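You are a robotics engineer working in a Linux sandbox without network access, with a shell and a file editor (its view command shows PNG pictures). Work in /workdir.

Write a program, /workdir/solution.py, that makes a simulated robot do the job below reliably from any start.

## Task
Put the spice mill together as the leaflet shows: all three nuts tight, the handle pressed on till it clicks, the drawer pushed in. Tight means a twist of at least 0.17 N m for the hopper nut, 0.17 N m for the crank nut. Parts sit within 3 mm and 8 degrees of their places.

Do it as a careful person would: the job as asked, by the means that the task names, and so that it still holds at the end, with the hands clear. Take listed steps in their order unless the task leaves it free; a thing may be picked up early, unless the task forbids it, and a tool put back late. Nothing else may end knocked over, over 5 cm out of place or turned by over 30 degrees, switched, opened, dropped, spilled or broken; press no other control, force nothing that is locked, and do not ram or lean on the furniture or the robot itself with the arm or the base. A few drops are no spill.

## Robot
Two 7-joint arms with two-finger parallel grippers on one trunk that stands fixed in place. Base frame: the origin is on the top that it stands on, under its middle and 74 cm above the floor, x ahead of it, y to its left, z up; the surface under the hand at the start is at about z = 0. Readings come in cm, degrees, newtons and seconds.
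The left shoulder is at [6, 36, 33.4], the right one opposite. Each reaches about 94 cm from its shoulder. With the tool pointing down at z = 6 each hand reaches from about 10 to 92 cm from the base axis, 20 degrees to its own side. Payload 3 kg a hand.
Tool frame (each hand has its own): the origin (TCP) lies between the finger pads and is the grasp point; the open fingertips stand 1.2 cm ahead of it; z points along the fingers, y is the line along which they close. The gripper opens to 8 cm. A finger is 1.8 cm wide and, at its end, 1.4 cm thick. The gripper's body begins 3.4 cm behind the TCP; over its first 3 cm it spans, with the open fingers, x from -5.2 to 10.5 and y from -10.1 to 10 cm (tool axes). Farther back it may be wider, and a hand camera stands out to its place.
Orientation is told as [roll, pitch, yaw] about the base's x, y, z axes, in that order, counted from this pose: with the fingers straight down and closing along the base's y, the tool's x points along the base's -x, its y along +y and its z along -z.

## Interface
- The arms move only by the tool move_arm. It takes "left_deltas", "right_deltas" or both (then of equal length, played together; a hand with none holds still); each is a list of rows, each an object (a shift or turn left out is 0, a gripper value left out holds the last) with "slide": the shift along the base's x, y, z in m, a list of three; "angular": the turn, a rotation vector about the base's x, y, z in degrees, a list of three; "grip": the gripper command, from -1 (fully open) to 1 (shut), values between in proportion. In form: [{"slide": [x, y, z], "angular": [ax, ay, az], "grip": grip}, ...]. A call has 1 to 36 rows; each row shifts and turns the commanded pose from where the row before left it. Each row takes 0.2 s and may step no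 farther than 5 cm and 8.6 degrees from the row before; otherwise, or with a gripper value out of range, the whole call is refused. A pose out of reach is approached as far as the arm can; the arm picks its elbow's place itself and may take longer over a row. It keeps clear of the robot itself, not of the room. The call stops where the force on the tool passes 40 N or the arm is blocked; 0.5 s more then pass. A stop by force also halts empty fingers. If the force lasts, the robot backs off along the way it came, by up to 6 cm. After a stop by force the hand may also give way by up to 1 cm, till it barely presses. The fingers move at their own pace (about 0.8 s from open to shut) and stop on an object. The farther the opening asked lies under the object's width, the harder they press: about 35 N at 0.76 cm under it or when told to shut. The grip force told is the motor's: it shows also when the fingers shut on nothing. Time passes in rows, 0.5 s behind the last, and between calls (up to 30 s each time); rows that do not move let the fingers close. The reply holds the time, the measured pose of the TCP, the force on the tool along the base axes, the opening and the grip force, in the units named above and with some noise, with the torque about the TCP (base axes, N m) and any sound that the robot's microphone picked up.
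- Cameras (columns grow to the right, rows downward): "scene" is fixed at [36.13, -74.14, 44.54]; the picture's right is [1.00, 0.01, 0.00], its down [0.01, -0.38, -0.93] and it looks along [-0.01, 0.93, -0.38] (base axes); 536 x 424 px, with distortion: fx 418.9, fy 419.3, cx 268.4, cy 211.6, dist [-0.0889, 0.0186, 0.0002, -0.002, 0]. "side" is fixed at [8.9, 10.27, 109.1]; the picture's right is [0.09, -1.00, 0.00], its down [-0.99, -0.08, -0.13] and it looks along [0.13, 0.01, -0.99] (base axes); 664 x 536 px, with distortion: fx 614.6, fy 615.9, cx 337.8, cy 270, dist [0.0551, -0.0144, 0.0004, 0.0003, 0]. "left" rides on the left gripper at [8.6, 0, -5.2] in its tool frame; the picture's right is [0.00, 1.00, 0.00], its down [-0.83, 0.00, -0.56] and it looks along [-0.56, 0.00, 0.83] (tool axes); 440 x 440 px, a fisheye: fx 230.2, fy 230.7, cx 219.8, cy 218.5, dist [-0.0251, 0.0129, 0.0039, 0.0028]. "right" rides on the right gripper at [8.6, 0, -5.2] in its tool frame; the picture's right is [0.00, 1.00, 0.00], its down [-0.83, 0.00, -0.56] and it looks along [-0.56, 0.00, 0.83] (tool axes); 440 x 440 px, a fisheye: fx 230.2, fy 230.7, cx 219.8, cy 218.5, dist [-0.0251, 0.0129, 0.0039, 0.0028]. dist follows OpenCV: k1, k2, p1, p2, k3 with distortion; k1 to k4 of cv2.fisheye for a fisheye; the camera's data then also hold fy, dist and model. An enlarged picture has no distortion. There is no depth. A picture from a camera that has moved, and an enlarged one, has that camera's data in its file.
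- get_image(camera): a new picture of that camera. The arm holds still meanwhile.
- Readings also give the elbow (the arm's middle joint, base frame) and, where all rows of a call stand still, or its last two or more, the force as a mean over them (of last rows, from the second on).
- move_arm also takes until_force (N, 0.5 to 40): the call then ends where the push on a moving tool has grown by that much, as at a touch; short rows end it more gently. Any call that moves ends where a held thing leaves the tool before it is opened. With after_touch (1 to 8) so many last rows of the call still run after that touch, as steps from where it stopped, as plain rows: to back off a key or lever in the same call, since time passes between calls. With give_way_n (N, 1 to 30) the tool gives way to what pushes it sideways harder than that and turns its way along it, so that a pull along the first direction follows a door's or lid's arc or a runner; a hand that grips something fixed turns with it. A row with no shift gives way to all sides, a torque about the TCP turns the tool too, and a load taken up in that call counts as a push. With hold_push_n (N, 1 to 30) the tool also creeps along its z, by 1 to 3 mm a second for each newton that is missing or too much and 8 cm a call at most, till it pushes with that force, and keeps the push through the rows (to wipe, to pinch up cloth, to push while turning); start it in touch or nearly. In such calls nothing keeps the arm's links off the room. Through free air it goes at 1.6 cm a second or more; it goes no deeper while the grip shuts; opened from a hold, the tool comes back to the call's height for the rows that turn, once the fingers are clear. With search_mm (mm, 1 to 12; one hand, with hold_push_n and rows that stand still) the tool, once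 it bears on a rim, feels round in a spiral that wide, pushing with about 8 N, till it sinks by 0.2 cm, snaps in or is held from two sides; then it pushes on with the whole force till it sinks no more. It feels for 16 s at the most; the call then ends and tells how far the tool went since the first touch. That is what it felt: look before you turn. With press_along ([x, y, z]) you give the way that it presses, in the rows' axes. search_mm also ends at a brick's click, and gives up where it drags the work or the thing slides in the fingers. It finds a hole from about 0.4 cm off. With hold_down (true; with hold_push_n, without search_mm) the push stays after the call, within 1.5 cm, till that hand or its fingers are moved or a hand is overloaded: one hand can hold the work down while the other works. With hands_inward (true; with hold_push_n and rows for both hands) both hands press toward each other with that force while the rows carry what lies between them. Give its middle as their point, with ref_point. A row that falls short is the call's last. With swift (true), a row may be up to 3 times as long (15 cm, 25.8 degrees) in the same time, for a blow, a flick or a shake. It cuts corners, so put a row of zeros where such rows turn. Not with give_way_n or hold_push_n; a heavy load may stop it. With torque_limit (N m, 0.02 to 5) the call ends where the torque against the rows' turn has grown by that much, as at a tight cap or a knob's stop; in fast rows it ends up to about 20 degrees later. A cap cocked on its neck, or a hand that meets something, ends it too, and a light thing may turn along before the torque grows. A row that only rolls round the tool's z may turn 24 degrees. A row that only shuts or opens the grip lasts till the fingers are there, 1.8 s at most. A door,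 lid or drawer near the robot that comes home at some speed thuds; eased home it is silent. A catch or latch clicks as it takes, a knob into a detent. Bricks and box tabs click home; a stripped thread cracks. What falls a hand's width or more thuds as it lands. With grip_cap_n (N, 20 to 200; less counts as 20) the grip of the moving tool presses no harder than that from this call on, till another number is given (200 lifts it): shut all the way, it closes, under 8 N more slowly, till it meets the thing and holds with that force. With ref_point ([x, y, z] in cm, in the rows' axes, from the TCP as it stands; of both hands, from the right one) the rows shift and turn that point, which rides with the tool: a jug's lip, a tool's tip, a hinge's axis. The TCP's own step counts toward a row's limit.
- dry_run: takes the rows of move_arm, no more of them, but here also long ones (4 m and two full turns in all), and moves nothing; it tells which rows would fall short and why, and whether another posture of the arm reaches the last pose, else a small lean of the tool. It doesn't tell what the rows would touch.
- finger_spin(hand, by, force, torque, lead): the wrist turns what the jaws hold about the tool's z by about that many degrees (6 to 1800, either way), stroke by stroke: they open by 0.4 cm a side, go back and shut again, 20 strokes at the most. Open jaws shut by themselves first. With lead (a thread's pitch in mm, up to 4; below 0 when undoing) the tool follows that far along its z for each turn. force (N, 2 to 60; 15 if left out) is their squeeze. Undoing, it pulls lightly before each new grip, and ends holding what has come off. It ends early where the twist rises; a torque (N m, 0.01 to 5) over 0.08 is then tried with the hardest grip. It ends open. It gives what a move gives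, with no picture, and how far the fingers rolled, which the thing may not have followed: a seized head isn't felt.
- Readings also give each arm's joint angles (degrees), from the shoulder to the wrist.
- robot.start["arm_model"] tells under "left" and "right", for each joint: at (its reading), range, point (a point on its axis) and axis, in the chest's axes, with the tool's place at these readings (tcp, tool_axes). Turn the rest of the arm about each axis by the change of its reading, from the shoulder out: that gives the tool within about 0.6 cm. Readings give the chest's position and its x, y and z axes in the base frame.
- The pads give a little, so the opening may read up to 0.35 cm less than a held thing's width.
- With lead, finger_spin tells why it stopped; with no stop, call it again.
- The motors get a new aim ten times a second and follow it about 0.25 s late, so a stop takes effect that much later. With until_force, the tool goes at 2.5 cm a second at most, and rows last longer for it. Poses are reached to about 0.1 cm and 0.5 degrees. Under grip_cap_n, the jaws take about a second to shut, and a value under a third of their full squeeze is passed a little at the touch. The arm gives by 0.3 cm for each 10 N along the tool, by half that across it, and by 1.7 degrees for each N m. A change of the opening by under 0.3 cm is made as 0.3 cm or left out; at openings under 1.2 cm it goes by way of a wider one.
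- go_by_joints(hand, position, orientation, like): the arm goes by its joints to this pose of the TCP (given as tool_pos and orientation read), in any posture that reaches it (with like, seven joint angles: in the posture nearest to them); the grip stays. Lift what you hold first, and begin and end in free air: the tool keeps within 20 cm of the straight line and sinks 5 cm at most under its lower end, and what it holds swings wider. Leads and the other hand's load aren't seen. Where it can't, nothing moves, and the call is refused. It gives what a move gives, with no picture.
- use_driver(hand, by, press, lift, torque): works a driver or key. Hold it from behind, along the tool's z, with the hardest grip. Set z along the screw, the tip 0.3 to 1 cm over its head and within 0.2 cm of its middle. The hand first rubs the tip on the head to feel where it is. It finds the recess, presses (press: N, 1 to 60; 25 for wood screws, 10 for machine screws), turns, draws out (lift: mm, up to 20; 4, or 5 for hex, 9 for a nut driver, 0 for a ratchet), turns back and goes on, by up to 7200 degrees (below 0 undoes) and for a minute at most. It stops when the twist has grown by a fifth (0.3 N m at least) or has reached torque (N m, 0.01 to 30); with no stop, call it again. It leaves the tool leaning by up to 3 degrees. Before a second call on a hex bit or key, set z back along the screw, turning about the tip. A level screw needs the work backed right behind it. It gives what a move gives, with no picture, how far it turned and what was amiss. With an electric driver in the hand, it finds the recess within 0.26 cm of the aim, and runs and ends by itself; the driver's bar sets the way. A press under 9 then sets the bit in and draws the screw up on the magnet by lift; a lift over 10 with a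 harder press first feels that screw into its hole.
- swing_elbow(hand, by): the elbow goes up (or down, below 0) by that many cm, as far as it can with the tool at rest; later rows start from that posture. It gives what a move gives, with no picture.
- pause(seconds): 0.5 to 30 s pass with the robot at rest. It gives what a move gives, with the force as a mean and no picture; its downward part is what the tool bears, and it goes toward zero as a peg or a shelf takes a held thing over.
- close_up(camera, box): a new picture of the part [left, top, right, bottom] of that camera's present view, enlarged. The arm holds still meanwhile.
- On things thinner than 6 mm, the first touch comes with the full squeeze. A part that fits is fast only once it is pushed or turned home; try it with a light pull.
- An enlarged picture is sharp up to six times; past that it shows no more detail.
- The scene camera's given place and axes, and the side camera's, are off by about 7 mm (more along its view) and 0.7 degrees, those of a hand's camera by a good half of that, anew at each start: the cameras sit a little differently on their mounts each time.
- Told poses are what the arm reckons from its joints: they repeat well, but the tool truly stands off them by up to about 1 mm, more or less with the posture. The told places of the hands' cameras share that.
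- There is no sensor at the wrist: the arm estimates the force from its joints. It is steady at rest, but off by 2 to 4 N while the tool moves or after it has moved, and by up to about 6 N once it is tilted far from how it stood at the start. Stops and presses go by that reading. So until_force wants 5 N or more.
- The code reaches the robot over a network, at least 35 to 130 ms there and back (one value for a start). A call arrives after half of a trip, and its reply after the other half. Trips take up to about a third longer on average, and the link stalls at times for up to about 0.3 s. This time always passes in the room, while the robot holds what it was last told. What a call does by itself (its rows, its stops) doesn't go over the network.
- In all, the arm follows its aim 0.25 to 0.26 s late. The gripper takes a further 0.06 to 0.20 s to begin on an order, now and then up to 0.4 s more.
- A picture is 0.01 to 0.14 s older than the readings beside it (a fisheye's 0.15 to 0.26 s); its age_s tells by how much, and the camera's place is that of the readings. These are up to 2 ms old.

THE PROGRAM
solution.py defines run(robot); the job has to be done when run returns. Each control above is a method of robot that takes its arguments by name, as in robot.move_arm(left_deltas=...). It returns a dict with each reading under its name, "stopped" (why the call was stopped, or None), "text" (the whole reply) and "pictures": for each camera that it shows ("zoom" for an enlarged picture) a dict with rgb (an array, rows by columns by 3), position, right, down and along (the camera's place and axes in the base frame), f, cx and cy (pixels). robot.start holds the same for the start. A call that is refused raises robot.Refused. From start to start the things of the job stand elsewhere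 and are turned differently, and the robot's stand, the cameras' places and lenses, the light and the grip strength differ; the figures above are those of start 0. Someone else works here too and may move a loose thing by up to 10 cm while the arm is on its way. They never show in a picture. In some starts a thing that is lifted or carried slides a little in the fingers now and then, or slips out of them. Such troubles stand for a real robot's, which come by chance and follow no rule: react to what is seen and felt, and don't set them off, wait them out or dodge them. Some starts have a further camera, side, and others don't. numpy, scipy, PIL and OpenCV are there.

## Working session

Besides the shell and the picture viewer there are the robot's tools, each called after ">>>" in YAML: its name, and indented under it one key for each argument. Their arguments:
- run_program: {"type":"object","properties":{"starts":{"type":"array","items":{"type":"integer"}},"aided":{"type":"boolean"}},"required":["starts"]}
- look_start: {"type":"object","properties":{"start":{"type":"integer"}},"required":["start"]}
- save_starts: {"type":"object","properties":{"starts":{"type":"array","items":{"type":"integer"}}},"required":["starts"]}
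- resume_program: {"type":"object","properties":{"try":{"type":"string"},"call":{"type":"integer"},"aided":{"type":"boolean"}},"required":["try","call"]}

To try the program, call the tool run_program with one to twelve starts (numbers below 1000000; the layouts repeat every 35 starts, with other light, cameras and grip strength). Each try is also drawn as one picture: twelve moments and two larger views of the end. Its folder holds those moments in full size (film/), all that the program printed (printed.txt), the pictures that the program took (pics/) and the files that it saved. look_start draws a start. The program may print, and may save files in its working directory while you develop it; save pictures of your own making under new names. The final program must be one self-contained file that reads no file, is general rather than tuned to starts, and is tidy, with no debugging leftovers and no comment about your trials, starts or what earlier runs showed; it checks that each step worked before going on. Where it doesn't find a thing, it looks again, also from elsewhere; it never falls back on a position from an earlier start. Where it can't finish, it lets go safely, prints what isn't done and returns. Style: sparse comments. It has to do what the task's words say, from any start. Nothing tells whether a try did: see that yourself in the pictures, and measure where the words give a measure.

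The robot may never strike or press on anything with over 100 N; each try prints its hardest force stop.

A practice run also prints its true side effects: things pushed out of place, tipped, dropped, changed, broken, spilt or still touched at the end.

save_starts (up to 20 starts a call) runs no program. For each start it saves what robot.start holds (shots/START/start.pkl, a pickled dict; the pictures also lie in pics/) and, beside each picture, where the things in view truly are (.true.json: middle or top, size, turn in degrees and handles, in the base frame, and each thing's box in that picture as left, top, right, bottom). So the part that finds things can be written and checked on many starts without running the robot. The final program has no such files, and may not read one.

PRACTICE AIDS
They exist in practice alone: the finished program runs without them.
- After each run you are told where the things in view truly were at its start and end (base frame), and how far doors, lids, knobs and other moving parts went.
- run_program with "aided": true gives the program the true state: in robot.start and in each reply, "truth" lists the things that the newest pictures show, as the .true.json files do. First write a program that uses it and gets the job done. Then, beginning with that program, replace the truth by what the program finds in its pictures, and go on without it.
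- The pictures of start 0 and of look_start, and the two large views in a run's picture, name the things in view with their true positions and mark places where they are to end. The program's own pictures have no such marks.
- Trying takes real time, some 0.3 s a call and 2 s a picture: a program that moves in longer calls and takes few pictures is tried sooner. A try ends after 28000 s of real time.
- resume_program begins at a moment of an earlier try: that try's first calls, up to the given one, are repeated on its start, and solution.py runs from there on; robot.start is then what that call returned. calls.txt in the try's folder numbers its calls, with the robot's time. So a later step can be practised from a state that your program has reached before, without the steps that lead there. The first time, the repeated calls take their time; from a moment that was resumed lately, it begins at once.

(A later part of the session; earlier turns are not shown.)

```bash
cd /workdir && cat src/h_steps.py
```

```text
# ---------------------------------------------------------------- parts that are set on from above

THREAD, LEAD, CRANK_FOOT = 0.6, 0.1, 14.35


def from_above(base, seat, kind, pitches, high, low=0.0):
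    seats = [seat @ at(yaw=yaw) for yaw in range(0, 360, kind.period or 20)]
    return Fitting(base, seats, pitches, [(0, 0, high), (0, 0, low + 0.4)])


def drop_in(cell, part, fitting, near):
    """Lowers the part on its seat from a height near it, and returns the move with the part still in the hand."""
    move = fetch(cell, part, fitting)
    T = line_up(move, fitting.base, (0, 0, near))
    feel_in(move.hand, shifted(T, (fitting.way[-1][2] - 0.4) * Z))
    return move


def leave(move, base):
    hand, part = move.hand, move.hand.held
    part.seat = inv(hand.cell.case.pose) @ base.pose @ move.goal
    let_go(hand, base.pose @ move.goal, move.width + 0.9, retreat(hand.pose))


def check_seat(hand, part, slack=0.25):
    """Looks whether the part is down on its seat; if not, it counts as loose again."""
    height = offset_along(hand, part, Z, 2.5)
    tlog(hand.cell, part)  #D
    if height > slack:
        part.seat, part.pose = None, shifted(part.pose, min(height, 2.5) * Z)
        raise Failed(f'the {part.kind.name} does not sit in its place')


def fit_spindle(cell, part):
    move = drop_in(cell, part, from_above(cell.case, at(z=BEARING - 0.95), SPINDLE, (0, 20, -20, 70), 5), 1.5)
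    leave(move, cell.case)
    check_seat(move.hand, part, 0.4)


def fit_ring(cell, part):
    move = drop_in(cell, part, from_above(cell.case, at(z=6.95), RING, (45,), 10.5, 1.2), 2.3)
    leave(move, cell.case)
    check_seat(move.hand, part, 0.4)


def fit_hopper(cell, part):
    move = drop_in(cell, part, from_above(cell.case, at(z=CASE_TOP), HOPPER, (0, 20), 9), 3.7)
    leave(move, cell.case)
    check_seat(move.hand, part, 0.4)


def fit_collar(cell, part):
    move = drop_in(cell, part, from_above(cell.case, at(z=13.1), COLLAR, (0, 20), 5.5), 3.6)
    leave(move, cell.case)
    check_seat(move.hand, part, 0.4)


def hover(cell, height):
    return go_to_any(cell, [at(*cell.case.pose[:2, 3], height, yaw) @ DOWN for yaw in sorted(range(-180, 180, 30), key=abs)])


def measure_square(hand):
    """Measures how the spindle's square is turned."""
    spindle = hand.cell.parts['spindle']
    view, screens = hand.zoom(apply(spindle.pose, [8 * Z, 11 * Z]), 0.6), screens_for(hand, spindle)
    score, pose = max((refine([view], SPINDLE.mesh, spindle.pose @ at(yaw=yaw), (0.05, 0.05, 0.05, 0, 0, 10), 0.15, screens)
                       for yaw in range(0, 90, 15)), key=best)
    log('square', round(score, 2), round(yaw_of(inv(spindle.pose) @ pose), 1))  #D
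    dbg('square', view, [(SPINDLE.mesh, pose)], screens)  #D
    spindle.seat = spindle.seat @ at(yaw=yaw_of(inv(spindle.pose) @ pose))
    spindle.pose = hand.cell.case.pose @ spindle.seat


def fit_crank(cell, part):
    for hand in cell.hands:
        if hand.held:
            set_down(hand)
    measure_square(hover(cell, 21))
    square = at(z=CRANK_FOOT, yaw=yaw_of(cell.parts['spindle'].seat))
    fitting = from_above(cell.case, square, SPINDLE, (0,), 4)
    leave(drop_in(cell, part, fitting, 2.3), cell.case)
    tlog(cell, part)  #D


def fit_handle(cell, part):
    crank = cell.parts['crank']
    move = drop_in(cell, part, from_above(crank, at(STUD_X, 0, 0.78), HANDLE, (0, 20, 50, 70, 80, 90), 4, 1.0), 2.0)
    for push in (15, 21, 28):
        text = move.hand.play([{}] * 12, hold_push_n=push, press_along=[0, 0, -1])['text']
        log('pressed', push, brief(cell.state, move.hand.name))  #D
        if 'snap' in text or 'click' in text:
            leave(move, crank)
            offset_along(move.hand, part, Z, 2)  #D
            tlog(cell, part, crank)  #D
            return
    raise Failed('the handle does not click')


# ---------------------------------------------------------------- nuts

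def set_nut(cell, part, seat):
    """Sets a nut on the start of its thread."""
    move = drop_in(cell, part, from_above(cell.case, seat, part.kind, (0,), 4, THREAD), 1.9)
    leave(move, cell.case)
    part.to_turn = 360 * THREAD / LEAD
    check_seat(move.hand, part, THREAD + 0.4)


def roll(angle, step):
    count = int(abs(angle) / step - 1e-6) + 1
    return [{'angular': [0, 0, angle / count]}] * count


def plan_strokes(room, centre, swing):
    """The best turn of the tool for strokes about this centre, as (cost, pose, posture above it, swing), or None."""
    plans = []
    for yaw in range(0, 360, 15):
        T = at(*centre, yaw) @ DOWN
        plan = room.follow([shifted(T, 5 * Z), T, T @ at(yaw=-swing), T @ at(yaw=swing)])
        if plan:
            plans.append((plan[0], T, plan[1][0], swing))
    return min(plans, key=best, default=None)


def nut_centre(nut):
    return nut.pose[:3, 3] + (1.7 if nut.kind is CAP else 1.5) * Z


def choose_turner(cell, nut):
    """The hand that turns this nut best, and its plan of strokes."""
    for swing in (45, 30, 20):
        plans = [(hand, plan_strokes(hand.room(3.4, (nut,), alone=True), nut_centre(nut), swing)) for hand in cell.hands]
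        plans = [(plan[0] + norm(plan[2] - hand.q) / 100, hand, plan) for hand, plan in plans if plan]
        if plans:
            return min(plans, key=best)[1:]
    raise Failed(f'no way to turn the {nut.kind.name}')


def over_nut(hand, strokes):
    hand.grip(3.4)
    hand.travel(strokes[2], shifted(strokes[1], 5 * Z))


def run_down(hand, nut, middle, swing):
    """Turns a nut in strokes about the tool's pose middle; tells whether it stands, with the pads slipping round it."""

    def rolled():
        return swing - wrap(yaw_of(hand.pose) - yaw_of(middle))

    def stroke(grip, angle, step, **options):
        if rolled() > 5:
            hand.play([{'grip': opening(3.4)}] + roll(rolled(), 22))
        rows = hand.rows(blend(hand.pose, middle @ at(yaw=-swing), 0.7))
        return hand.play(rows + [{'grip': grip}] + roll(-angle, step), **options)

    def twists(grip):
        stroke(grip, 5, 5)
        felt = [hand.read('moment')[2]]
        while rolled() < min(2 * swing, 60) - 3 and hand.width > 1.8:
            felt.append(hand.play(roll(-5, 5))[f'{hand.name}_moment'][2])
        log('twists', np.round(felt, 2), np.mean(felt).round(2), hand.width)  #D
        return np.mean(felt)

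    for _ in range(8):
        while nut.to_turn > -20:
            stroke(1, min(2 * swing, nut.to_turn + 30), 15, torque_limit=0.7)
            nut.to_turn -= max(rolled(), 10)
            log('stroke', round(nut.to_turn), brief(hand.cell.state, hand.name))  #D
            if hand.width < 1.8:
                return False
            middle = shifted(middle, 0.4 * (hand.pose - middle)[:3, 3] * (1, 1, 0))
        idle = twists(opening(3.4))
        if twists(1) - idle > 0.09 or hand.width < 1.8:
            return hand.width > 1.8
        nut.to_turn = 60
    return False


def screw(hand, nut, strokes):
    over_nut(hand, strokes)
    sight(hand, hand.cell.case)
    middle = frame(nut_centre(nut), strokes[1][:3, :3])
    hand.settle(shifted(middle, 2.5 * Z))
    if hand.touch(middle, 0.5, 10) and norm((hand.pose - middle)[:3, 3]) > 0.5:
        raise Failed(f'the fingers met something at the {nut.kind.name}')
    tight = run_down(hand, nut, middle, strokes[3])
    hand.grip(3.4)
    hand.line(back(hand.pose, 5))
    hand.way_out = []
    sight(hand, hand.cell.case)
    height = offset_along(hand, nut, Z, 1.2)
    tlog(hand.cell, nut)  #D
    if height == np.inf:
        nut.seat = None
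    if not tight or height > 0.3:
        raise Failed(f'the {nut.kind.name} is not tight on its seat')


def fit_hopper_nut(cell, part):
    if part.seat is None:
        taken = [other.seat[0, 3] for other in cell.parts.values() if other.kind is NUT and other.seat is not None]
        set_nut(cell, part, at(-taken[0] if taken else STUD_X, 0, 9.1))
    hand, strokes = choose_turner(cell, part)
    park(hand.other)
    screw(hand, part, strokes)


def plan_stop(cell, cap):
    """Poses for one hand to stand in the crank's way while the other turns the crank nut."""
    crank, stops = cell.parts['crank'], []
    for hand in cell.hands:
        room = hand.room(0, alone=True)
        for yaw, tilt, flip in itertools.product(range(0, 360, 15), (60, 75, 90), (0, 180)):
            T = at(*cap.pose[:2, 3], 0, yaw) @ at(7, 0, 14.1, pitch=tilt) @ at(yaw=flip) @ DOWN
            plan = abs(wrap(yaw - yaw_of(crank.pose))) > 35 and room.follow([back(T, 6), T])
            if plan:
                stops.append((plan[0], hand, T, plan[1]))
    stops.sort(key=best)
    for swing in (45, 30):
        plans = []
        for cost, helper, T, postures in stops[:40]:
            room = helper.other.room(3.4, (cap,))
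            centres, radii = helper.arm.spheres(postures[-1], finger_spheres(0))
            room.other = centres[0], radii
            strokes = plan_strokes(room, nut_centre(cap), swing)
            if strokes:
                plans.append((cost + strokes[0], helper, T, postures[0], strokes))
            if len(plans) == 6:
                break
        if plans:
            return min(plans, key=best)[1:]
    raise Failed('no way to hold the crank')


def fit_crank_nut(cell, part):
    if part.seat is None:
        set_nut(cell, part, at(z=15.15))
    measure_crank(hover(cell, 22))
    helper, T, q, strokes = plan_stop(cell, part)
    log('stop', helper.name, fmt(T @ DOWN), q.round(), strokes[3], fmt(strokes[1] @ DOWN))  #D
    park(helper.other)
    helper.grip(0)
    helper.travel(q, back(T, 6))
    helper.touch(T, 0.5, 10)
    part.to_turn += (yaw_of(cell.parts['crank'].pose) - heading((T - part.pose)[:3, 3]) - 12) % 360
    screw(helper.other, part, strokes)
    helper.back_out()


def measure_crank(hand):
    """Measures which way the fitted crank points."""
    cell, crank = hand.cell, hand.cell.parts['crank']
    hub = cell.case.pose @ at(z=CRANK_FOOT)
    view = hand.zoom(apply(hub, lifted(circle(8.5), 1)))
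    handle = cell.parts['handle']
    screens = [(mesh, T) for mesh, T in screens_for(hand, crank) if mesh is not HANDLE.mesh]
    mesh = CRANK.mesh if handle.seat is None else CRANK.mesh.joined(HANDLE.mesh, at(STUD_X, 0, 0.75))
    poses = [hub @ at(yaw=yaw, pitch=droop) for yaw in range(0, 360, 4) for droop in (0, 5, 11)]
    found = search(view, mesh, poses, grid(0.2, 0.2), 0.25, screens, 3)
    score, pose = max((refine([view], mesh, T, (0.1, 0.1, 0.1, 2, 2, 4), 0.3, screens) for _, T in found), key=best)
    log('crank', round(score, 2), fmt(inv(hub) @ pose))  #D
    dbg('crank', view, [(mesh, pose)], screens)  #D
    if score < CRANK.sure:
        raise Failed('the crank is not seen on the spindle')
    crank.seat = at(z=CRANK_FOOT, yaw=yaw_of(inv(hub) @ pose))
    if handle.seat is not None:
        handle.seat = crank.seat @ at(STUD_X, 0, 0.75)
    cell.place(cell.case, cell.case.pose)
    return yaw_of(crank.seat)


def point_crank(cell, crank):
    """Swings the crank by its tight nut till it points along the case."""
    hand, strokes = choose_turner(cell, cell.parts['crank nut'])
    _, middle, _, swing = strokes
    park(hand.other)
    over_nut(hand, strokes)
    for _ in range(4):
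        angle = measure_crank(hand)
        if abs(angle) < 3.5:
            return
        count = int(abs(angle) / 2 / swing) + 1
        for _ in range(count):
            hand.line(middle @ at(yaw=-angle / count / 2), 1.0, 8)
            hand.play([{'grip': 1}] + roll(-angle / count, 8) + [{}, {'grip': opening(3.4)}])
        hand.line(shifted(middle, 5 * Z))
    raise Failed('the crank does not point along the case')
```

```bash
cd /workdir && cat src/i_drawer.py src/k_run.py
```

```text
# ---------------------------------------------------------------- the drawer

DRAWER_SEAT, DRAWER_OUT, DRAWER_HALF = at(0, FRONT, SILL), 10.2, 5.0


def drawer_fitting(cell):
    way = [(0, -DRAWER_OUT, 3), (0, -DRAWER_OUT, 0.15), (0, -DRAWER_HALF, 0.15)]
    return Fitting(cell.case, [DRAWER_SEAT], (-30, -15, 0, 15, 30, 45), way)


def pressing(point, way, R):
    """The tool's pose with these axes at which the shut fingers, going this way, meet a face at this point."""
    spheres = finger_spheres(0)
    tips = spheres[spheres[:, 2] > -1]
    reach = ((tips[:, :3] - 0.6 * Z) @ R.T @ way + tips[:, 3]).max()
    return frame(point - reach * way - 0.6 * R[:, 2], R)


def plan_closing(cell):
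    """The best way to push the drawer home by its knob, as (cost, hand, pose when it is home, posture), or None."""
    case, plans = cell.case.pose, []
    way, knob = case[:3, 1], apply(case @ DRAWER_SEAT, (0, -2.85, 1.92))
    for hand in cell.hands:
        room = hand.room(0, (cell.parts['drawer'],), alone=True)
        for yaw, tilt, lean in itertools.product((90, 270, 0, 180), (15, 30, 45, 60), (0, -30, 30)):
            T = pressing(knob, way, (case @ at(pitch=lean) @ at(roll=tilt) @ at(yaw=yaw) @ DOWN)[:3, :3])
            start = shifted(T, -(DRAWER_HALF + 1.5) * way)
            plan = room.follow([shifted(start, 4 * Z), start, shifted(T, 0.2 * way)])
            if plan:
                plans.append((plan[0] + abs(lean) / 100 + (yaw % 180 == 0) * 0.3, hand, T, plan[1][0]))
    return min(plans, key=best, default=None)


def start_drawer(cell, part):
    """Slides the drawer half way in."""
    fitting = drawer_fitting(cell)
    move = fetch(cell, part, fitting)
    hand, way = move.hand, cell.case.pose[:3, 1]
    T = shifted(line_up(move, cell.case, fitting.way[1]), 0.15 * Z - DRAWER_HALF * way)
    hand.touch(T, 0.3, 8)
    log('slid', (hand.pose - T)[:3, 3].round(2), brief(cell.state, hand.name))  #D
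    out = DRAWER_HALF + (T - hand.pose)[:3, 3] @ way
    if out > DRAWER_HALF + 0.6:
        raise Failed('the drawer does not go in')
    part.seat = at(y=-out) @ DRAWER_SEAT
    let_go(hand, cell.case.pose @ part.seat, move.width + 1.2, retreat(hand.pose))
    tlog(cell, part)  #D


def fit_drawer(cell, part):
    if part.seat is None:
        start_drawer(cell, part)
    plan = plan_closing(cell)
    if not plan:
        raise Failed('no way to push the drawer')
    _, hand, T, q = plan
    way = cell.case.pose[:3, 1]
    start = shifted(T, -(DRAWER_HALF + 1.5) * way)
    park(hand.other)
    hand.grip(0)
    hand.travel(q, shifted(start, 4 * Z))
    hand.line(start, 1.0)
    hand.touch(shifted(T, 0.6 * way), 0.2, 10)
    log('closed', (hand.pose - T)[:3, 3] @ way, brief(cell.state, hand.name), fmt(inv(cell.case.pose) @ T @ DOWN))  #D
    part.seat = DRAWER_SEAT
    part.pose = cell.case.pose @ part.seat
    hand.way_out.append(start)
    hand.back_out()
    hand.grip(8)
    sight(hand, cell.case)
    out = offset_along(hand, part, -way, DRAWER_HALF + 1)
    tlog(cell, part)  #D
    if out > 0.2:
        raise Failed('the drawer is not home')


# ---------------------------------------------------------------- making room round the case

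def has_room(cell, pose):
    """Whether the mill can be built and its drawer put in with the case at this pose."""
    if not 25 < pose[0, 3] < 46 or min(norm((pose[:3, 3] - hand.arm.shoulder)[:2]) for hand in cell.hands) < 27:
        return False
    lane = np.concatenate([apply(pose @ at(y=-out) @ DRAWER_SEAT, DRAWER.mesh.points) for out in (3, 7, DRAWER_OUT)])
    if gap(cell.stand + cell.parts['holder'].blocks + cell.parts['leaflet'].blocks, lane) < 3:
        return False
    parts = cell.parts
    cell.parts = {'case': Part(MILL, pose), 'drawer': Part(DRAWER), 'holder': parts['holder'], 'leaflet': parts['leaflet']}
    try:
        fitting = drawer_fitting(cell)
        plans = [hand.room(DRAWER.spread(width), alone=True).follow(way_in(fitting, DRAWER_SEAT, grasp))
                 for hand in cell.hands for grasp, width in grasps(DRAWER, fitting.pitches)]
        return sum(plan[0] < 2.5 for plan in plans if plan) >= 2 and bool(plan_closing(cell))
    finally:
        cell.parts = parts


def swept(route):
    outline = np.concatenate([lifted(oblong(9.5, 6.6), 0.5), lifted(oblong(8.7, 5.5), CASE_TOP)])
    outline = np.linspace(outline, outline[[1, 2, 3, 0, 5, 6, 7, 4]], 12).reshape(-1, 3)
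    return np.concatenate([apply(blend(A, B, s), outline) for A, B in zip(route, route[1:])
                           for s in np.linspace(0, 1, int(norm((A - B)[:3, 3]) / 1.5) + 2)])


def plan_room(cell):
    """The easiest route for the case to a place with room, and the loose parts that lie in its way."""
    start, plans = cell.case.pose, []
    loose = [part for part in cell.loose if part.kind is not SPINDLE]
    fixed = [cell.stand, cell.parts['holder'].blocks, cell.parts['leaflet'].blocks]
    things = fixed + [part.blocks for part in loose]
    now = np.array([gap(blocks, swept([start, start])) for blocks in things])
    for shift in grid(26, 2):
        goal = shifted(start, shift)
        if 26 < goal[0, 3] < 45:
            crowded = [gap(blocks, swept([goal, goal])) for blocks in things] < np.minimum(now - 0.3, 4)
            for via in ([], [shifted(start, shift * X)], [shifted(start, shift * Y)]) if not crowded[:3].any() else ():
                route = [start, *via, goal]
                points = swept(route)
                hit = crowded | ([gap(blocks, points) for blocks in things] < np.minimum(now - 0.3, 1.8))
                if not hit[:3].any():
                    length = np.abs(shift).sum() + 1 if via else norm(shift)
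                    plans.append((length + 10 * hit.sum(), route, list(itertools.compress(loose, hit[3:]))))
    suits = {}
    for _, route, in_way in sorted(plans, key=best):
        goal = route[-1]
        key = tuple(goal[:2, 3].round(1))
        if key not in suits:
            suits[key] = all(has_room(cell, shifted(goal, error)) for error in (0 * X, X, -X, Y, -Y))
        if suits[key] and plan_drag(cell, route):
            return route, in_way
    raise Failed('there is no place with room for the mill')


def plan_drag(cell, route):
    """A hand, its pose on the case and its first posture for drawing the case along this route, or None."""
    plans = []
    for hand, yaw in itertools.product(cell.hands, range(30, 360, 60)):
        hook = at(z=CASE_TOP - 0.15, yaw=yaw) @ DOWN
        poses = [pose @ hook for pose in route]
        plan = hand.room(1.3, (cell.case,), alone=True).follow([back(poses[0], 6), *poses, back(poses[-1], 6)])
        if plan:
            plans.append((plan[0], hand, hook, plan[1][0]))
    return min(plans, key=best, default=None)


def drag_case(cell, route):
    """Draws the bare case along by two fingers in its pocket, lifting them where they begin to wedge it down."""
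    _, hand, hook, q = plan_drag(cell, route)
    park(hand.other)
    hand.grip(0)
    hand.travel(q, back(cell.case.pose @ hook, 6))
    sight(hand, cell.case)
    T = cell.case.pose @ hook
    hand.line(back(T, 2.5))
    if hand.touch(T, 0.4, 10) and norm((hand.pose - T)[:3, 3]) > 0.5:
        raise Failed('the fingers do not go into the pocket')
    hand.settle(T)
    hand.grip(1.3)
    hand.way_out = []
    for pose in route[1:]:
        for _ in range(int(norm((pose @ hook - hand.pose)[:2, 3]) * 2) + 4):
            left = (pose @ hook - hand.pose)[:3, 3] * (1, 1, 0)
            if norm(left) < 0.3:
                break
            rise = np.clip(0.025 * (hand.read('force')[2] + 3), -0.1, 0.4) - max(0, (hand.pose - T)[2, 3] - 0.5)
            hand.play([{'slide': list((unit(left) * min(norm(left), 1) + rise * Z) / 300)}] * 3)
            log('drag', brief(cell.state, hand.name))  #D
    cell.place(cell.case, shifted(cell.case.pose, (hand.pose - T)[:3, 3] * (1, 1, 0)))
    hand.grip(0)
    hand.play([{'slide': [0, 0, 0.01]}] * 6)
    sight(hand, cell.case, 1.5)


def make_room(cell, case):
    for _ in range(10):
        if has_room(cell, case.pose):
            return
        route, in_way = plan_room(cell)
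        log('room', [T[:2, 3].round().tolist() for T in route], [part.kind.name for part in in_way])  #D
        if not in_way:
            drag_case(cell, route)
            continue
        reserved = [block(blend(A, B, s) @ at(z=5), (9.5, 6.6, 5)) for A, B in zip(route, route[1:]) for s in (0.3, 0.6, 1)]
        if not any(put_aside(cell, part, reserved) for part in in_way):
            raise Failed(f'the {in_way[0].kind.name} cannot be put aside')
    raise Failed('there is no room round the case')


# ---------------------------------------------------------------- the job

STEPS = [
    ('room round the case', 'case', make_room),
    ('spindle in its bearing', 'spindle', fit_spindle),
    ('burr ring in its pocket', 'burr ring', fit_ring),
    ('hopper on the case', 'hopper', fit_hopper),
    ('first hopper nut tight', 'hopper nut', fit_hopper_nut),
    ('second hopper nut tight', 'hopper nut 2', fit_hopper_nut),
    ('collar on the spindle', 'collar', fit_collar),
    ('crank on the square', 'crank', fit_crank),
    ('crank nut tight', 'crank nut', fit_crank_nut),
    ('crank along the case', 'crank', point_crank),
    ('handle pressed on', 'handle', fit_handle),
    ('crank still along the case', 'crank', point_crank),
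    ('drawer pushed in', 'drawer', fit_drawer),
]


def withdraw(cell):
    """Takes both hands out of the work, opening the fingers if they hold no loose part."""
    for hand in cell.hands:
        with contextlib.suppress(Failed):
            if hand.way_out and not hand.held and hand.width > 0.5:
                hand.grip(min(hand.width + 1, 8))
            hand.back_out()


def recover(cell, tries):
    withdraw(cell)
    holder = next((hand for hand in cell.hands if hand.held), None)
    if holder and tries % 2 == 0:
        set_down(holder)
    find_again(cell)


def carry_out(cell, part, step):
    for tries in range(7):
        try:
            if tries:
                recover(cell, tries)
            return step(cell, part)
        except Failed as why:
            print(f'trying again: {why}')
            log('FAILED', why)  #D
    raise Failed('too many tries')


def clear_away(cell):
    withdraw(cell)
    for hand in cell.hands:
        with contextlib.suppress(Failed):
            if hand.held:
                set_down(hand)
            park(hand)


def assemble(cell, steps):
    while steps:
        _, name, step = steps[0]
        log('STEP', steps[0][0])  #D
        carry_out(cell, cell.parts[name], step)
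        steps.pop(0)
        checkpoint(cell, str(len(STEPS) - len(steps)))  #D


def run(robot):
    cell, steps = Cell(robot), list(STEPS)
    try:
        survey(cell)
        assemble(cell, steps)
    except Failed as why:
        print(f'stopping: {why}')
    clear_away(cell)
    print('not done: ' + ', '.join(title for title, _, _ in steps) if steps else 'the spice mill is together')
```

```bash
cd /workdir && cat src/j_find.py; cat tools/fake.py tools/lib.py tools/dbg.py tools/build.py tools/lg.sh
```

```text
# ---------------------------------------------------------------- finding things

WORKTOP, SURE = slab(39, 76, -1, 1, x=33), 0.5
LOOKOUTS = [(42, 18), (42, 46), (30, 2), (52, 34), (26, 56)]


def blurred(image, sigma):
    return cv2.GaussianBlur(image.astype(np.float32), (0, 0), sigma)


def grown(mask, by):
    return cv2.dilate(mask.astype(np.uint8), np.ones((2 * by + 1,) * 2, np.uint8)) > 0


def likeness(colour, tint):
    """Which of these colours suit the tint; glare may pale it."""
    cast, hue, full = colour[..., :2], unit(np.array(tint[:2])), norm(np.array(tint[:2]))
    depth = np.clip(cast @ hue, min(0.5 * full, 0.2), 1.6 * full)
    off = norm(cast - depth[..., None] * hue)
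    return (off < (0.06 + 0.15 * depth if full else 0.13)) & (colour[..., 2] < tint.bright)


class Outlook:
    """A hand's wide picture of the table, with the pixels that no known thing covers and their colours."""

    def __init__(self, hand, view, known):
        self.hand, self.view, self.eye = hand, view, view.pose[:3, 3]
        self.free = self.uncovered(known)
        light = np.log(blurred(view.rgb, 0.7) + 8)
        shade, cast = light.mean(2), -np.diff(light, axis=2)
        self.detail = np.abs(shade - blurred(shade, 2))
        grey = self.free & (norm(cast) < 0.3) & (blurred(self.detail, 2) < 0.025)
        values = np.dstack([cast, shade])
        usual = np.median(values[grey], 0) if grey.any() else np.zeros(3)
        bare = (grey & (norm(cast - usual[:2]) < 0.17))[..., None]
        self.colour = values - (blurred(values * bare, 12) + 0.02 * usual) / (blurred(bare, 12)[..., None] + 0.02)

    def ground(self, uv, z=0.0):
        rays = self.view.rays(uv)
        return self.eye + rays * (z - self.eye[2]) / np.minimum(rays[..., 2:], -0.1)

    def uncovered(self, known):
        hand, cell = self.hand, self.hand.cell
        uv = np.stack(np.meshgrid(*(np.arange(2, n, 5.0) for n in self.view.size)), -1)
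        ground = self.ground(uv)
        free = self.view.inside(uv) & (norm(ground - self.eye) < 1.9 * self.eye[2]) & (block_distance(WORKTOP, ground) < 0)
        points = ground[free]
        rays = np.linspace(points, self.eye, 40)
        hidden = np.min([block_distance(blk, rays) for blk in cell.stand], (0, 1)) < 0.3
        for blk in (blk for part in known for blk in part.blocks):
            hidden |= block_distance(blk, rays[:int((blk[0][2, 3] + blk[1][2]) * 40 / self.eye[2]) + 9]).min(0) < 0.1
        centres, radii = hand.other.arm.spheres(hand.other.q, hand.other.riders())
        hidden |= (norm(np.cross(unit(points - self.eye)[:, None], centres[0] - self.eye)) < radii).any(1)
        for mesh, T in hand.screens:
            hidden |= mesh.hides(apply(inv(T), self.eye), apply(inv(T), points))
        free[free] = ~hidden
        return ~grown(~free.repeat(5, 0).repeat(5, 1), 2)

    def shape(self, mesh, pose):
        mask = np.zeros(self.free.shape, np.uint8)
        for corners in self.view.project(apply(pose, mesh.triangles)).round().astype(np.int32):
            cv2.fillConvexPoly(mask, corners, 1)
        return mask > 0

    def spots(self, kind):
        """Places on the table with a blob of this kind's colour and about its size."""
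        like = likeness(self.colour, kind.tint) & self.free
        like = like * np.minimum(self.detail / 0.04, 1) ** 2 if kind.tint is STEEL else like
        sigma = 0.4 * kind.radius * self.view.focal[0] / self.eye[2]
        xx, xy, yy = (cv2.Sobel(blurred(like, sigma), cv2.CV_32F, 2 - k, k) * sigma ** 2 / 4 for k in range(3))
        strength = -(xx + yy) / 2 - 0.8 * np.hypot((xx - yy) / 2, xy)
        peak = (strength > 0.012) & (strength == cv2.dilate(strength, np.ones((int(3 * sigma) | 1,) * 2, np.uint8)))
        uv = np.argwhere(peak & self.free)[np.argsort(-strength[peak & self.free])[:10], ::-1]
        return self.ground(uv, min(kind.middle[2], 0.55 * kind.radius))

    def suits(self, kind, pose):
        """Whether a part at this pose is mostly in view, has its kind's colour and stands on the grey table."""
        shape = self.shape(kind.mesh, pose)
        around = grown(shape, 10) & ~grown(shape, 3) & self.free
        if not around.any() or self.view.inside(self.view.project(apply(pose, kind.mesh.points))).mean() < 0.85:
            DBG['shares'] = 0, 0, 0  #D
            return False
        like, grey = likeness(self.colour[shape], kind.tint), likeness(self.colour[around], STEEL)
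        DBG['shares'] = self.free[shape].mean(), like.mean(), grey.mean()  #D
        return self.free[shape].mean() > 0.8 and like.mean() > kind.tint.share and grey.mean() > 0.5


def match(view, kind, rests, spot, reach, screens):
    """The pose near this spot in which the kind best suits the picture, as (score, pose)."""
    step, found, results = max(reach / 9, 0.15), [], [(0.0, None)]
    for rest in rests:
        period = 360 if abs(rest[2, 2]) < 0.9 else kind.period or 1
        yaws = np.linspace(0, period, int(np.radians(period) * kind.radius / step / 2.5) + 1, endpoint=False)
        for sector in np.array_split(yaws, max(period // 90, 1)):
            poses = [at(*spot[:2], 0, yaw) @ rest for yaw in sector]
            found += [(score, T, rest) for score, T in search(view, kind.mesh, poses, grid(reach, step), step, screens)]
    for _, T, rest in sorted(found, key=best)[-4:]:
        score, T = refine([view], kind.mesh, T, (0.4, 0.4, 0, 0, 0, 8), 1.5 * step, screens, pivot=kind.middle)
        results.append((score - 0.06 * (rest is not rests[0]), T))
    return max(results, key=best)


def locate(outlook, part):
    """Tries the likeliest places for the part in enlarged pictures; returns its pose, or None."""
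    hand, kind = outlook.hand, part.kind
    guesses = [match(outlook.view, kind, part.rests, spot, 0.5 * kind.radius + 0.6, hand.screens)
               for spot in outlook.spots(kind)]
    guesses = [guess for guess in guesses if guess[0] > 0.35 and outlook.suits(kind, guess[1])]
    for first, pose in sorted(guesses, key=best, reverse=True)[:3]:
        view = hand.zoom(apply(pose, kind.mesh.points), 1.5)
        score, pose = match(view, kind, part.rests, apply(pose, kind.middle), 1.3, hand.screens)
        dbg_found(outlook, part, view, first, score, pose)  #D
        if score > SURE and outlook.suits(kind, pose):
            return pose


def locate_leaflet(outlook, part):
    view, screens = outlook.view, outlook.hand.screens
    poses = [at(x, y, 0, yaw) for x in (44, 52, 60) for y in range(-48, 49, 8) for yaw in range(-105, -74, 3)]
    poses = [T for T in poses if view.inside(view.project(apply(T, part.kind.mesh.points))).mean() > 0.7]
    found = search(view, part.kind.mesh, poses, grid(5.8, 0.5), 0.5, screens, 4) if poses else []
    fits = [refine([view], part.kind.mesh, T, (1, 1, 0.3, 0.5, 0.5, 3), 1.0, screens) for _, T in found]
    score, pose = max(fits, key=best, default=(0, None))
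    dbg_found(outlook, part, view, score, score, pose)  #D
    return at(*pose[:2, 3], 0, yaw_of(pose)) if score > SURE + 0.08 else None


def locate_spindle(outlook, part):
    """The spindle stands in its holder, or else it lies on the table."""
    hand, holder = outlook.hand, outlook.hand.cell.parts['holder']
    if holder.pose is not None and norm((holder.middle - outlook.eye)[:2]) < 0.8 * outlook.eye[2]:
        standing = Part(SPINDLE, holder.pose @ IN_HOLDER)
        if outlook.view.inside(outlook.view.project(standing.points)).all():
            view, screens = hand.zoom(standing.points), hand.screens + [(HOLDER.mesh, holder.pose)]
            score, pose = refine([view], SPINDLE.mesh, standing.pose, (0.2, 0.2, 0, 0, 0, 10), 0.3, screens)
            dbg_found(outlook, part, view, score, score, pose)  #D
            if score > 0.4:
                return pose
    return locate(outlook, part) if part.tumbled else None


def scan(hand, wanted):
    """Looks for the wanted parts from where the hand stands, and takes those it finds off the list."""
    cell, view, outlook = hand.cell, hand.picture(), None
    dbg('wide', view, tool=hand.pose, w=hand.width, hand=hand.name, qs=[g.q for g in cell.hands])  #D
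    for part in list(wanted):
        outlook = outlook or Outlook(hand, view, [other for other in cell.known if other not in wanted])
        pose = {LEAFLET: locate_leaflet, SPINDLE: locate_spindle}.get(part.kind, locate)(outlook, part)
        if pose is not None:
            if part.kind is CASE and part.pose is not None and pose[:3, 0] @ part.pose[:3, 0] < 0:
                pose = pose @ at(yaw=180)
            cell.place(part, pose)
            wanted.remove(part)
            outlook = None


def find(cell, wanted, lookouts):
    """Goes from one lookout (point, distance, slant) to the next till the wanted parts are found."""
    wanted = list(wanted)
    for point, distance, slant in lookouts:
        if wanted:
            with contextlib.suppress(Failed):
                scan(look_at(cell, point, distance, slant, (0, 30, -30, 60, -60)), wanted)
    if wanted:
        raise Failed('not found: ' + ', '.join(part.kind.name for part in wanted))


def all_lookouts(near):
    points = [np.array((x, side * y, 0)) for side in ((1, -1) if near[1] > 0 else (-1, 1)) for x, y in LOOKOUTS]
    return [(point, 44, 20) for point in points] + [(point + (-5, 7, 0), 36, 28) for point in points[::-1]]


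def face_front(cell):
    """Tells the case's front from its back by the dark opening for the drawer."""
    case = cell.case
    x, z = np.meshgrid(np.arange(-8, 8.1, 0.25), np.arange(1.8, 4, 0.25))
    face = np.stack([x, 0 * x + FRONT, z], -1)
    for pose in sorted((case.pose, case.pose @ at(yaw=180)), key=lambda T: -T[0, 1]):
        with contextlib.suppress(Failed):
            hand = look_at(cell, apply(pose, (0, FRONT, 3)), 36, 32, yaw_of(pose) + np.array([90, 70, 110, 50, 130]))
            sight(hand, case)
            view = hand.zoom(apply(pose, face).reshape(-1, 3))
            red = np.log(sample(view.rgb[..., 0].astype(np.float32), view.project(apply(pose, face))) + 8)
            contrast = np.median(red[np.abs(x) < 3.5]) - np.median(red[np.abs(x) > 5])
            log('front', round(contrast, 2))  #D
            dbg('front', view)  #D
            return cell.place(case, case.pose @ at(yaw=180 * ((contrast < -0.4) != (pose[:3, 0] @ case.pose[:3, 0] > 0))))
    raise Failed("the case's front is not seen")


def survey(cell):
    """Finds all things, keeping above what is not yet seen."""
    kinds = (LEAFLET, CASE, HOPPER, DRAWER, HOLDER, SPINDLE, NUT, NUT, COLLAR, CAP, RING, HANDLE, CRANK)
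    for kind in kinds:
        cell.parts[kind.name + ' 2' * (kind.name in cell.parts)] = Part(kind)
    leaflet, case, *others = cell.parts.values()
    cell.unseen = [slab(100, 100, 0, 12), slab(30, 100, 0, 27, x=76)]
    for hand in cell.hands:
        hand.grip(8)
    find(cell, [leaflet], [((62, y, 8), distance, 52) for distance in (50, 42) for y in (10, -14, 30, -32)])
    cell.unseen.pop()
    find(cell, [case], all_lookouts(Y))
    for hand in cell.hands:
        calibrate(hand)
    face_front(cell)
    find(cell, others, all_lookouts(-Y))
    cell.unseen.pop()
    dbg_survey(cell)  #D


def find_again(cell):
    """Looks anew for the case and for the part that was last handled, unless a hand or the mill has it."""
    part = cell.suspect or cell.case
    part.tumbled = part.kind is not CASE
    for thing in dict.fromkeys([cell.case, cell.parts['holder'] if part.kind is SPINDLE else part, part]):
        if thing.seat is not None or thing not in cell.known:
            continue
        if thing.pose[2, 3] > 5 and gap(cell.case.blocks, thing.points) < 9:
            with contextlib.suppress(Failed):
                sight(look_at(cell, thing.middle, 22, 30, range(0, 360, 30)), thing)
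                continue
        point = thing.middle * (1, 1, 0)
        nearby = [(point + offset, 36, 20) for offset in (6 * X, 12 * Y, -12 * Y, -6 * X)]
        find(cell, [thing], nearby + all_lookouts(point))
"""kinematic dry run of the whole job with perfect perception"""
from lib import *
import lib,time,traceback
G=lib.__dict__
class Fake(Stub):
    def move_arm(s,**k):
        h=next(h for h in s.c.hands if h.name+'_deltas' in k); T=h.pose; q=h.q; st=s.c.state
        for r in k[h.name+'_deltas']:
            if 'grip' in r:
                w=(1-r['grip'])*4; st[h.name+'_width']=max(w,s.hold) if w<.01 else w
            if 'slide' in r or 'angular' in r:
                T=frame(T[:3,3]+100*np.array(r.get('slide',(0,0,0))),turn(r.get('angular',(0,0,0)))@T[:3,:3])
                o=h.arm.postures(T)
                if not len(o): s.notes.append('noIK'); continue
                q=o[norm(o-q).argmin()]
        setq(h,q); st['stopped']=None; st['text']='snap'; return st
    def go_by_joints(s,hand,like,**k):
        h=next(h for h in s.c.hands if h.name==hand); s.deg+=np.abs(h.q-like).max(); setq(h,np.array(like)); s.c.state['stopped']=None; return s.c.state
def dry(s,verbose=False,steps=None):
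    r=Fake(s); r.hold=0; r.deg=0; r.notes=[]; c=Cell(r); r.c=c; c.state=dict(c.state); c.parts=true_parts(TRUTH[str(s%35)])
    for h in c.hands: setq(h,h.home)
    DBG['save']=False; out=[]
    def lg(*a):
        if verbose and a[0] in('fit plan','shift','stop','pushes','closed','STEP'): print('  ',*a)
        if a[0]=='shift': out.append('shift:'+a[1])
        if a[0]=='aside': out.append('aside:'+a[1])
        if a[0]=='room': out.append(f'room{a[1:]}'.replace('.0','').replace(' ',''))
        if a[0]=='fit plan' and a[3]>4: out.append(f'{a[1]}~{a[3]}')
    take0=G.setdefault('take0',G['take'])
    def take(p,m):
        r.hold=m.width
        try: take0(p,m)
        finally: r.hold=0
    def mc(h):
        k=c.parts['crank']; k.seat=at(z=CRANK_FOOT,yaw=0 if DBG.get('tight') else yaw_of(k.seat)); c.place(c.case,c.case.pose); return 0
    def rd(h,*a): DBG['tight']=c.parts['crank nut'].seat is not None; return True
    DBG['tight']=False
    G.update(log=lg,take=take,sight=lambda *a:1,inspect=lambda h:1,offset_along=lambda *a:0,watch=lambda c:0,measure_square=lambda h:0,measure_crank=mc,run_down=rd,brief=lambda *a:'',dbg_call=lambda *a:0)
    t0=time.time()
    try:
        if 'prepare' in G: G['prepare'](c)
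        for title,name,step in STEPS[:steps]:
            t=time.time(); lg('STEP',title); step(c,c.parts[name])
            if time.time()-t>25: out.append(f'slow:{name}:{time.time()-t:.0f}')
        clear_away(c); res='ok'
    except Failed as e:
        res=f'FAIL {title}: {e}'
        if verbose: traceback.print_exc(limit=-4)
    print(s,res,out,set(r.notes) or '',f'{time.time()-t0:.0f}s {r.deg:.0f}deg',flush=True)
    return c
if __name__=='__main__':
    v='-v' in sys.argv
    for s in [int(a) for a in sys.argv[1:] if a.isdigit()]: dry(s,v,1 if '-1' in sys.argv else None)
import sys,glob,pickle,json,os
sys.path.insert(0,'/workdir/tools')
import build
exec(compile(build.source(False),'src','exec'))
from mont import mont
TRUTH=json.load(open('/workdir/truth_all.json'))
def loadd(pat): return [pickle.load(open(f,'rb')) for f in sorted(glob.glob(pat))]
def show(ims,cols=4,w=440,name='m'): cv2.imwrite(f'/workdir/v/{name}.png',mont([cv2.resize(i,(w,w*i.shape[0]//i.shape[1])) for i in ims],cols,w))
class Stub:
    class Refused(Exception): pass
    def __init__(self,s): self.start=pickle.load(open(f'/workdir/shots/{s%35}/start.pkl','rb'))
def offline(s,ck=None):
    c=Cell(Stub(s)); c.state=dict(c.state); c.parts=true_parts(TRUTH[str(s%35)])
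    for h in c.hands: setq(h,h.home)
    if ck:
        d=pickle.load(open(ck,'rb'))
        for n,(k,pose,seat) in d['parts'].items(): c.parts[n]=Part(KINDS[k],pose); c.parts[n].seat=seat
    return c
def setq(h,q):
    T=h.arm.tool(q); s=h.cell.state; s[h.name+'_joint angles']=list(q); s[h.name+'_tool_pos']=list(T[:3,3])
    s[h.name+'_orientation']=list(Rotation.from_matrix((T@DOWN)[:3,:3]).as_euler('xyz',degrees=True))
def why(room,T):
    qs=room.arm.postures(T,6.)
    if not len(qs): return 'noIK'
    g=room.clearance(qs); q=qs[g.argmax()]
    if g.max()>0: return f'ok{g.max():.1f}'
    c,r=room.arm.spheres(q,room.extra); c=c[0]; owner=np.r_[OWNER,[7]*len(room.extra)]; out=[]
    for i,b in enumerate(room.blocks):
        d=block_distance(b,c)-r-np.where(owner<6,1.5,0); k=d.argmin()
        if d[k]<0: out.append(f'blk{b[1].round(1)}:link{owner[k]}#{k}:{d[k]:.1f}')
    for b in room.stand:
        d=np.where(owner>=3,block_distance(b,c)-r-.3,9); k=d.argmin()
        if d[k]<0: out.append(f'stand{b[1].round(1)}:link{owner[k]}:{d[k]:.1f}')
    return f'{g.max():.1f} '+' '.join(out)
SEATS={'spindle':at(z=5.47),'burr ring':at(z=6.95),'hopper':at(z=8.6),'hopper nut':at(7.2,0,9.1),'hopper nut 2':at(-7.2,0,9.1),'collar':at(z=13.1),'crank':at(z=14.35),'crank nut':at(z=15.15),'handle':at(7.2,0,15.1)}
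def built(s,n=9):
    c=offline(s)
    for k in list(SEATS)[:n]: c.parts[k].seat=SEATS[k]
    c.place(c.case,c.case.pose); return c
def short(room,T):
    w=why(room,T).split(' ',1)
    if len(w)==1 or not w[1]: return w[0]
    items=[x for x in w[1].replace('blk','\nblk').replace('stand','\nstand').split('\n') if x]
    return min(items,key=lambda x:float(x.split(':')[-1])).strip()
def wide_views(runs=('031_start20','031_start21','032_start21','035_start2'),starts=range(35)):
    """(label, layout, view, screens, joint angles)"""
    for s in starts:
        c=Cell(Stub(s))
        for h in c.hands: yield f's{s}{h.name[0]}',s,c.lenses[h.name],h.screens,h.name,[g.q for g in c.hands]
    for r in runs:
        for f in sorted(glob.glob(f'/workdir/runs/{r}/d*_wide.pkl')):
            d=pickle.load(open(f,'rb')); s=int(f.split('/')[-2].split('start')[1])%35
            yield f.split('/')[-2]+os.path.basename(f)[:4],s,mkview(d),[(gripper_mesh(d['w']),d['tool'])],d['hand'],d['qs']
def silhouette(v,mesh,T):
    m=np.zeros(v.rgb.shape[:2],np.uint8)
    for t in (v.project(apply(T,mesh.triangles))*16).round().astype(np.int32): cv2.fillConvexPoly(m,t,1,cv2.LINE_8,4)
    return m

# ---- debugging (not in the final build)
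import pickle, time, warnings
warnings.filterwarnings('ignore',message='Gimbal')
np.set_printoptions(suppress=True,linewidth=200)
DBG=dict(n=0,cell=None,save=True)
def fmt(T): return f"{T[:3,3].round(2)} ypr{(Rotation.from_matrix(T[:3,:3]).as_euler('ZYX',degrees=True).round(1)+0)}"
def log(*a):
    c=DBG['cell']; print(f"[{c.state['time_s'] if c else 0:.0f}s #{getattr(c,'ncalls',0)}]",*a,file=open('log.txt','a'))
def overlay(v,items,screens=(),scale=1.0):
    g=np.clip(np.log(.5)/np.log(np.clip(np.median(v.rgb)/255,.05,.9)),.55,1.2)
    im=cv2.resize((255*(v.rgb[:,:,::-1]/255.)**g).astype(np.uint8),None,fx=scale,fy=scale,interpolation=cv2.INTER_CUBIC)
    for (mesh,T),col in zip(items,itertools.cycle([(255,255,0),(255,0,255),(0,255,0)])):
        p,_=traced(v,mesh,T,screens,130)
        for u in (v.project(apply(T,p))+.5)*scale-.5: cv2.circle(im,tuple((u*16).round().astype(int)),12,col,-1,cv2.LINE_AA,4)
    return im
def dbg(name,v,items=(),screens=(),**more):
    if not DBG['save']: return
    DBG['n']+=1; name=f"d{DBG['n']:03d}_{name.replace(' ','_')}"
    cv2.imwrite(name+'.png',overlay(v,items,screens))
    d=dict(rgb=v.rgb,told=v.told,mount=v.mount,focal=v.focal,centre=v.centre,lens=v.lens,dist=v.dist,poses=[T for _,T in items],**more)
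    pickle.dump(d,open(name+'.pkl','wb'))
def mkview(d,mount=None):
    T=d['told']; return View(dict(rgb=d['rgb'],position=T[:3,3],right=T[:3,0],down=T[:3,1],along=T[:3,2],f=d['focal'][0],fy=d['focal'][1],cx=d['centre'][0],cy=d['centre'][1],model=d.get('lens'),dist=d.get('dist')),d.get('mount',np.eye(4)) if mount is None else mount)
def brief(r,h):
    t=[l for l in r['text'].splitlines() if not l.startswith(('left_','right_','chest','time_s','stops so far')) and 'joints allow' not in l]
    return f"pos{r[h+'_tool_pos']} o{r[h+'_orientation']} F{r[h+'_force']} M{r[h+'_moment']} w{r[h+'_width']} g{r[h+'_grip_force']}"
TRUE={'spice mill case':(CASE,at()),'mill hopper':(HOPPER,at()),'burr spindle':(SPINDLE,at(z=.8)),'spindle holder':(HOLDER,at()),'burr ring':(RING,at()),'spindle collar':(COLLAR,at()),'hopper nut':(NUT,at()),'crank nut':(CAP,at()),'crank handle':(HANDLE,at(-1.75,0,1.4,pitch=94)),'mill crank':(CRANK,at(-3.58)),'mill drawer':(DRAWER,at(0,-3.25)),'mill leaflet':(LEAFLET,at(0,-9.6))}
def true_parts(things):
    P={}
    for t in things:
        k,o=TRUE[t['name']]; n=k.name if k.name not in P else k.name+' 2'
        P[n]=Part(k,at(*t['centre'][:2],0,t['yaw'])@o)
    if 'holder' not in P and 'spindle' in P: P['holder']=Part(HOLDER,P['spindle'].pose@at(z=-.8))
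    return P
def dbg_call(cell,control,arguments,reply):
    DBG['cell']=cell; cell.ncalls=getattr(cell,'ncalls',0)+1
    if 'left_tool_pos' in reply:
        t=[l for l in reply['text'].splitlines() if not l.startswith(('left_','right_','chest','time_s','stops so far')) and 'joints allow' not in l]
        if t: log(control,'says',t)
    true_things(cell)
    if 'truth' in reply: DBG['truth']=reply['truth']['things'] if isinstance(reply['truth'],dict) else reply['truth']; moved(cell,DBG['truth'])
def watch(c):
    if 'truth' in DBG and DBG.get('watch',True): c.call('get_image',camera='scene')
def moved(c,things):
    for t in things:
        k=TRUE.get(t['name'],(0,))[0]; ps=[p for p in c.parts.values() if p.kind is k and p.pose is not None]
        if not ps or any(h.held in ps for h in c.hands) or (t['centre'][2]>5.5 and k not in(SPINDLE,LEAFLET)) or any(p.seat is not None for p in ps if k is not NUT): continue
        d=min(norm((p.middle if k is not LEAFLET else apply(p.pose,(0,9.6,13.3)))[:2]-t['centre'][:2]) for p in ps); key=(t['name'],round(d/3))
        if d>1.6 and key not in DBG.setdefault('seen',set()):
            DBG['seen'].add(key); log('MOVED',t['name'],round(d,1),t['centre'],t['yaw'],t['tilt'],[h.pose[:3,3].round().tolist() for h in c.hands])
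def tlog(c,*parts):
    """true places in the case frame (aided runs)"""
    if 'truth' not in DBG: return
    c.call('get_image',camera='scene'); th=DBG['truth']
    cs=[t for t in th if t['name']=='spice mill case']
    for t in th:
        if any(TRUE.get(t['name'],(0,))[0] is p.kind and norm(p.middle-t['centre'])<6 for p in parts):
            C=at(*cs[0]['centre'][:2],0,cs[0]['yaw']) if cs else c.case.pose
            log('  TRUE',t['name'],'rel',apply(inv(C),t['centre']).round(2),'yaw',round(wrap(t['yaw']-yaw_of(C))),'tilt',t['tilt'],t['foot_top_z'])
KINDS={k.name:k for k in (CASE,HOLDER,SPINDLE,RING,HOPPER,NUT,COLLAR,CRANK,CAP,HANDLE,DRAWER,LEAFLET)}
def checkpoint(c,name):
    if not DBG['save']: return
    c.call('pause',seconds=.5); c.model=getattr(c,'model',None) or {k:c.robot.start[k] for k in('arm_model','chest position')}
    d=dict(model=c.model,lenses={n:dict(rgb=np.zeros((2,2,3),np.uint8),size=v.size,told=v.told,focal=v.focal,centre=v.centre,lens=v.lens,dist=v.dist) for n,v in c.lenses.items()},
           parts={n:(p.kind.name,p.pose,p.seat) for n,p in c.parts.items()},ncalls=c.ncalls,
           hands=[(h.mount,h.home,next((n for n,p in c.parts.items() if p is h.held),None),h.grasp,h.span) for h in c.hands])
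    pickle.dump(d,open(f'ck_{name}.pkl','wb')); log('CHECKPOINT',name)
def make_cell(robot):
    if RESUME is None:
        c=Cell(robot); c.model={k:robot.start[k] for k in('arm_model','chest position')}; return c
    import base64; d=pickle.loads(base64.b64decode(RESUME))
    robot.start.update(d['model']); robot.start['pictures']={}
    c=Cell(robot); c.model=d['model']; c.ncalls=d['ncalls']
    for n,l in d['lenses'].items(): c.lenses[n]=mkview(l); c.lenses[n].size=l['size']
    for n,(k,pose,seat) in d['parts'].items(): c.parts[n]=Part(KINDS[k],pose); c.parts[n].seat=seat
    for h,(h.mount,h.home,held,h.grasp,h.span) in zip(c.hands,d['hands']): h.held=c.parts.get(held)
    return c
def layout_truth(robot):
    th=robot.start['truth']; th=th['things'] if isinstance(th,dict) else th
    def d(L): return sum(min(norm(np.array(t['centre'])-u['centre']) for u in L if u['name']==t['name']) for t in th if t['name'] in TRUE and 'holder' not in t['name'])
    k=min(LAYOUTS,key=lambda k:d(LAYOUTS[k])); log('layout',k,round(d(LAYOUTS[k]),1)); return LAYOUTS[k]
LAYOUTS=None
RESUME=None
def true_things(c):
    if not hasattr(c,'things'):
        c.things=layout_truth(c.robot) if 'truth' in c.robot.start and LAYOUTS else []
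    return c.things
def dbg_found(o,part,view,first,score,pose):
    if pose is None: return
    c=o.hand.cell; k=part.kind; ok=o.suits(k,pose) if k not in(LEAFLET,) else None
    ps=[p for p in true_parts(true_things(c)).values() if p.kind is k]; err=''
    if ps:
        p=min(ps,key=lambda p:norm(p.middle-apply(pose,k.middle))); d=norm(p.middle-apply(pose,k.middle))
        a=abs(wrap(yaw_of(pose)-yaw_of(p.pose),k.period)) if k.period else angle_between(pose[:3,2],p.pose[:3,2])
        err=f"{'RIGHT' if d<1.5 else 'FALSE'} off {d:.1f} turned {a:.0f}"
    log('found',k.name,round(first,2),round(score,2),ok,np.round(DBG.get('shares',0),2),err,pose[:2,3].round())
    dbg('far '+k.name,view,[(k.mesh,pose)],o.hand.screens,kind=k.name,tool=o.hand.pose,w=o.hand.width,err=err,score=score)
def dbg_survey(c):
    c.model={k:c.robot.start[k] for k in('arm_model','chest position')}
    T=true_parts(true_things(c)); out=[]
    for n,p in c.parts.items():
        ts=[t for t in T.values() if t.kind is p.kind]
        if not ts: continue
        t=min(ts,key=lambda t:norm(t.middle-p.middle)); k=p.kind; d=norm(t.middle-p.middle)
        a=abs(wrap(yaw_of(t.pose)-yaw_of(p.pose),k.period)) if k.period else angle_between(t.pose[:3,2],p.pose[:3,2])
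        if d>.4 or a>5: out.append(f'{n} {d:.1f} {a:.0f}')
    log('SURVEY',out); checkpoint(c,'cal')
def dbg_held(part):
    ts=[t for t in DBG.get('truth',()) if TRUE.get(t['name'],(0,))[0] is part.kind]
    if not ts: return ''
    t=min(ts,key=lambda t:norm(part.middle-t['centre']))
    return f"err {norm(part.middle-t['centre']):.1f} tilt {t['tilt']}/{angle_between(part.pose[:3,2],Z):.0f}"
import sys,glob,re
final='--final' in sys.argv
extra=[a for a in sys.argv[1:] if a.endswith('.py')]
ck=[a for a in sys.argv[1:] if a.endswith('.pkl')]
def source(final=False,extra=()):
    s=''.join(open(f).read() for f in sorted(glob.glob('/workdir/src/*.py')))
    if final: s=''.join(l for l in s.splitlines(True) if not l.rstrip().endswith('#D'))
    else: s+=open('/workdir/tools/dbg.py').read()+''.join(open(f).read() for f in extra)
    return s.rstrip()+'\n'
if __name__=='__main__':
    s=source(final,extra)
    import json; s=s.replace('LAYOUTS=None','LAYOUTS='+repr({k:[{a:t[a] for a in('name','centre','yaw')} for t in v] for k,v in json.load(open('/workdir/truth_all.json')).items()}))
    if ck:
        import base64,pickle; b=open(ck[0],'rb').read(); s=s.replace('RESUME=None','RESUME='+repr(base64.b64encode(b))); print('resume at call',pickle.loads(b)['ncalls'])
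    compile(s,'solution.py','exec'); open('/workdir/solution.py','w').write(s); print(len(s.splitlines()),'lines')
#!/bin/bash
# usage: lg.sh run_dir [from-step-regex]  : compact log
grep -v -e '] stroke' -e CHECKPOINT -e 'changed by as much' -e '] aligned' -e 'inspect.* 0\.[6-9]' -e 'sight.* 0\.[6-9][0-9]* \[' $1/log.txt | sed -n "/${2:-.}/,\$p" | sed 's/  */ /g; s/ M\[[^]]*\]//; s/\[ /[/g' | cut -c1-${3:-190}
```

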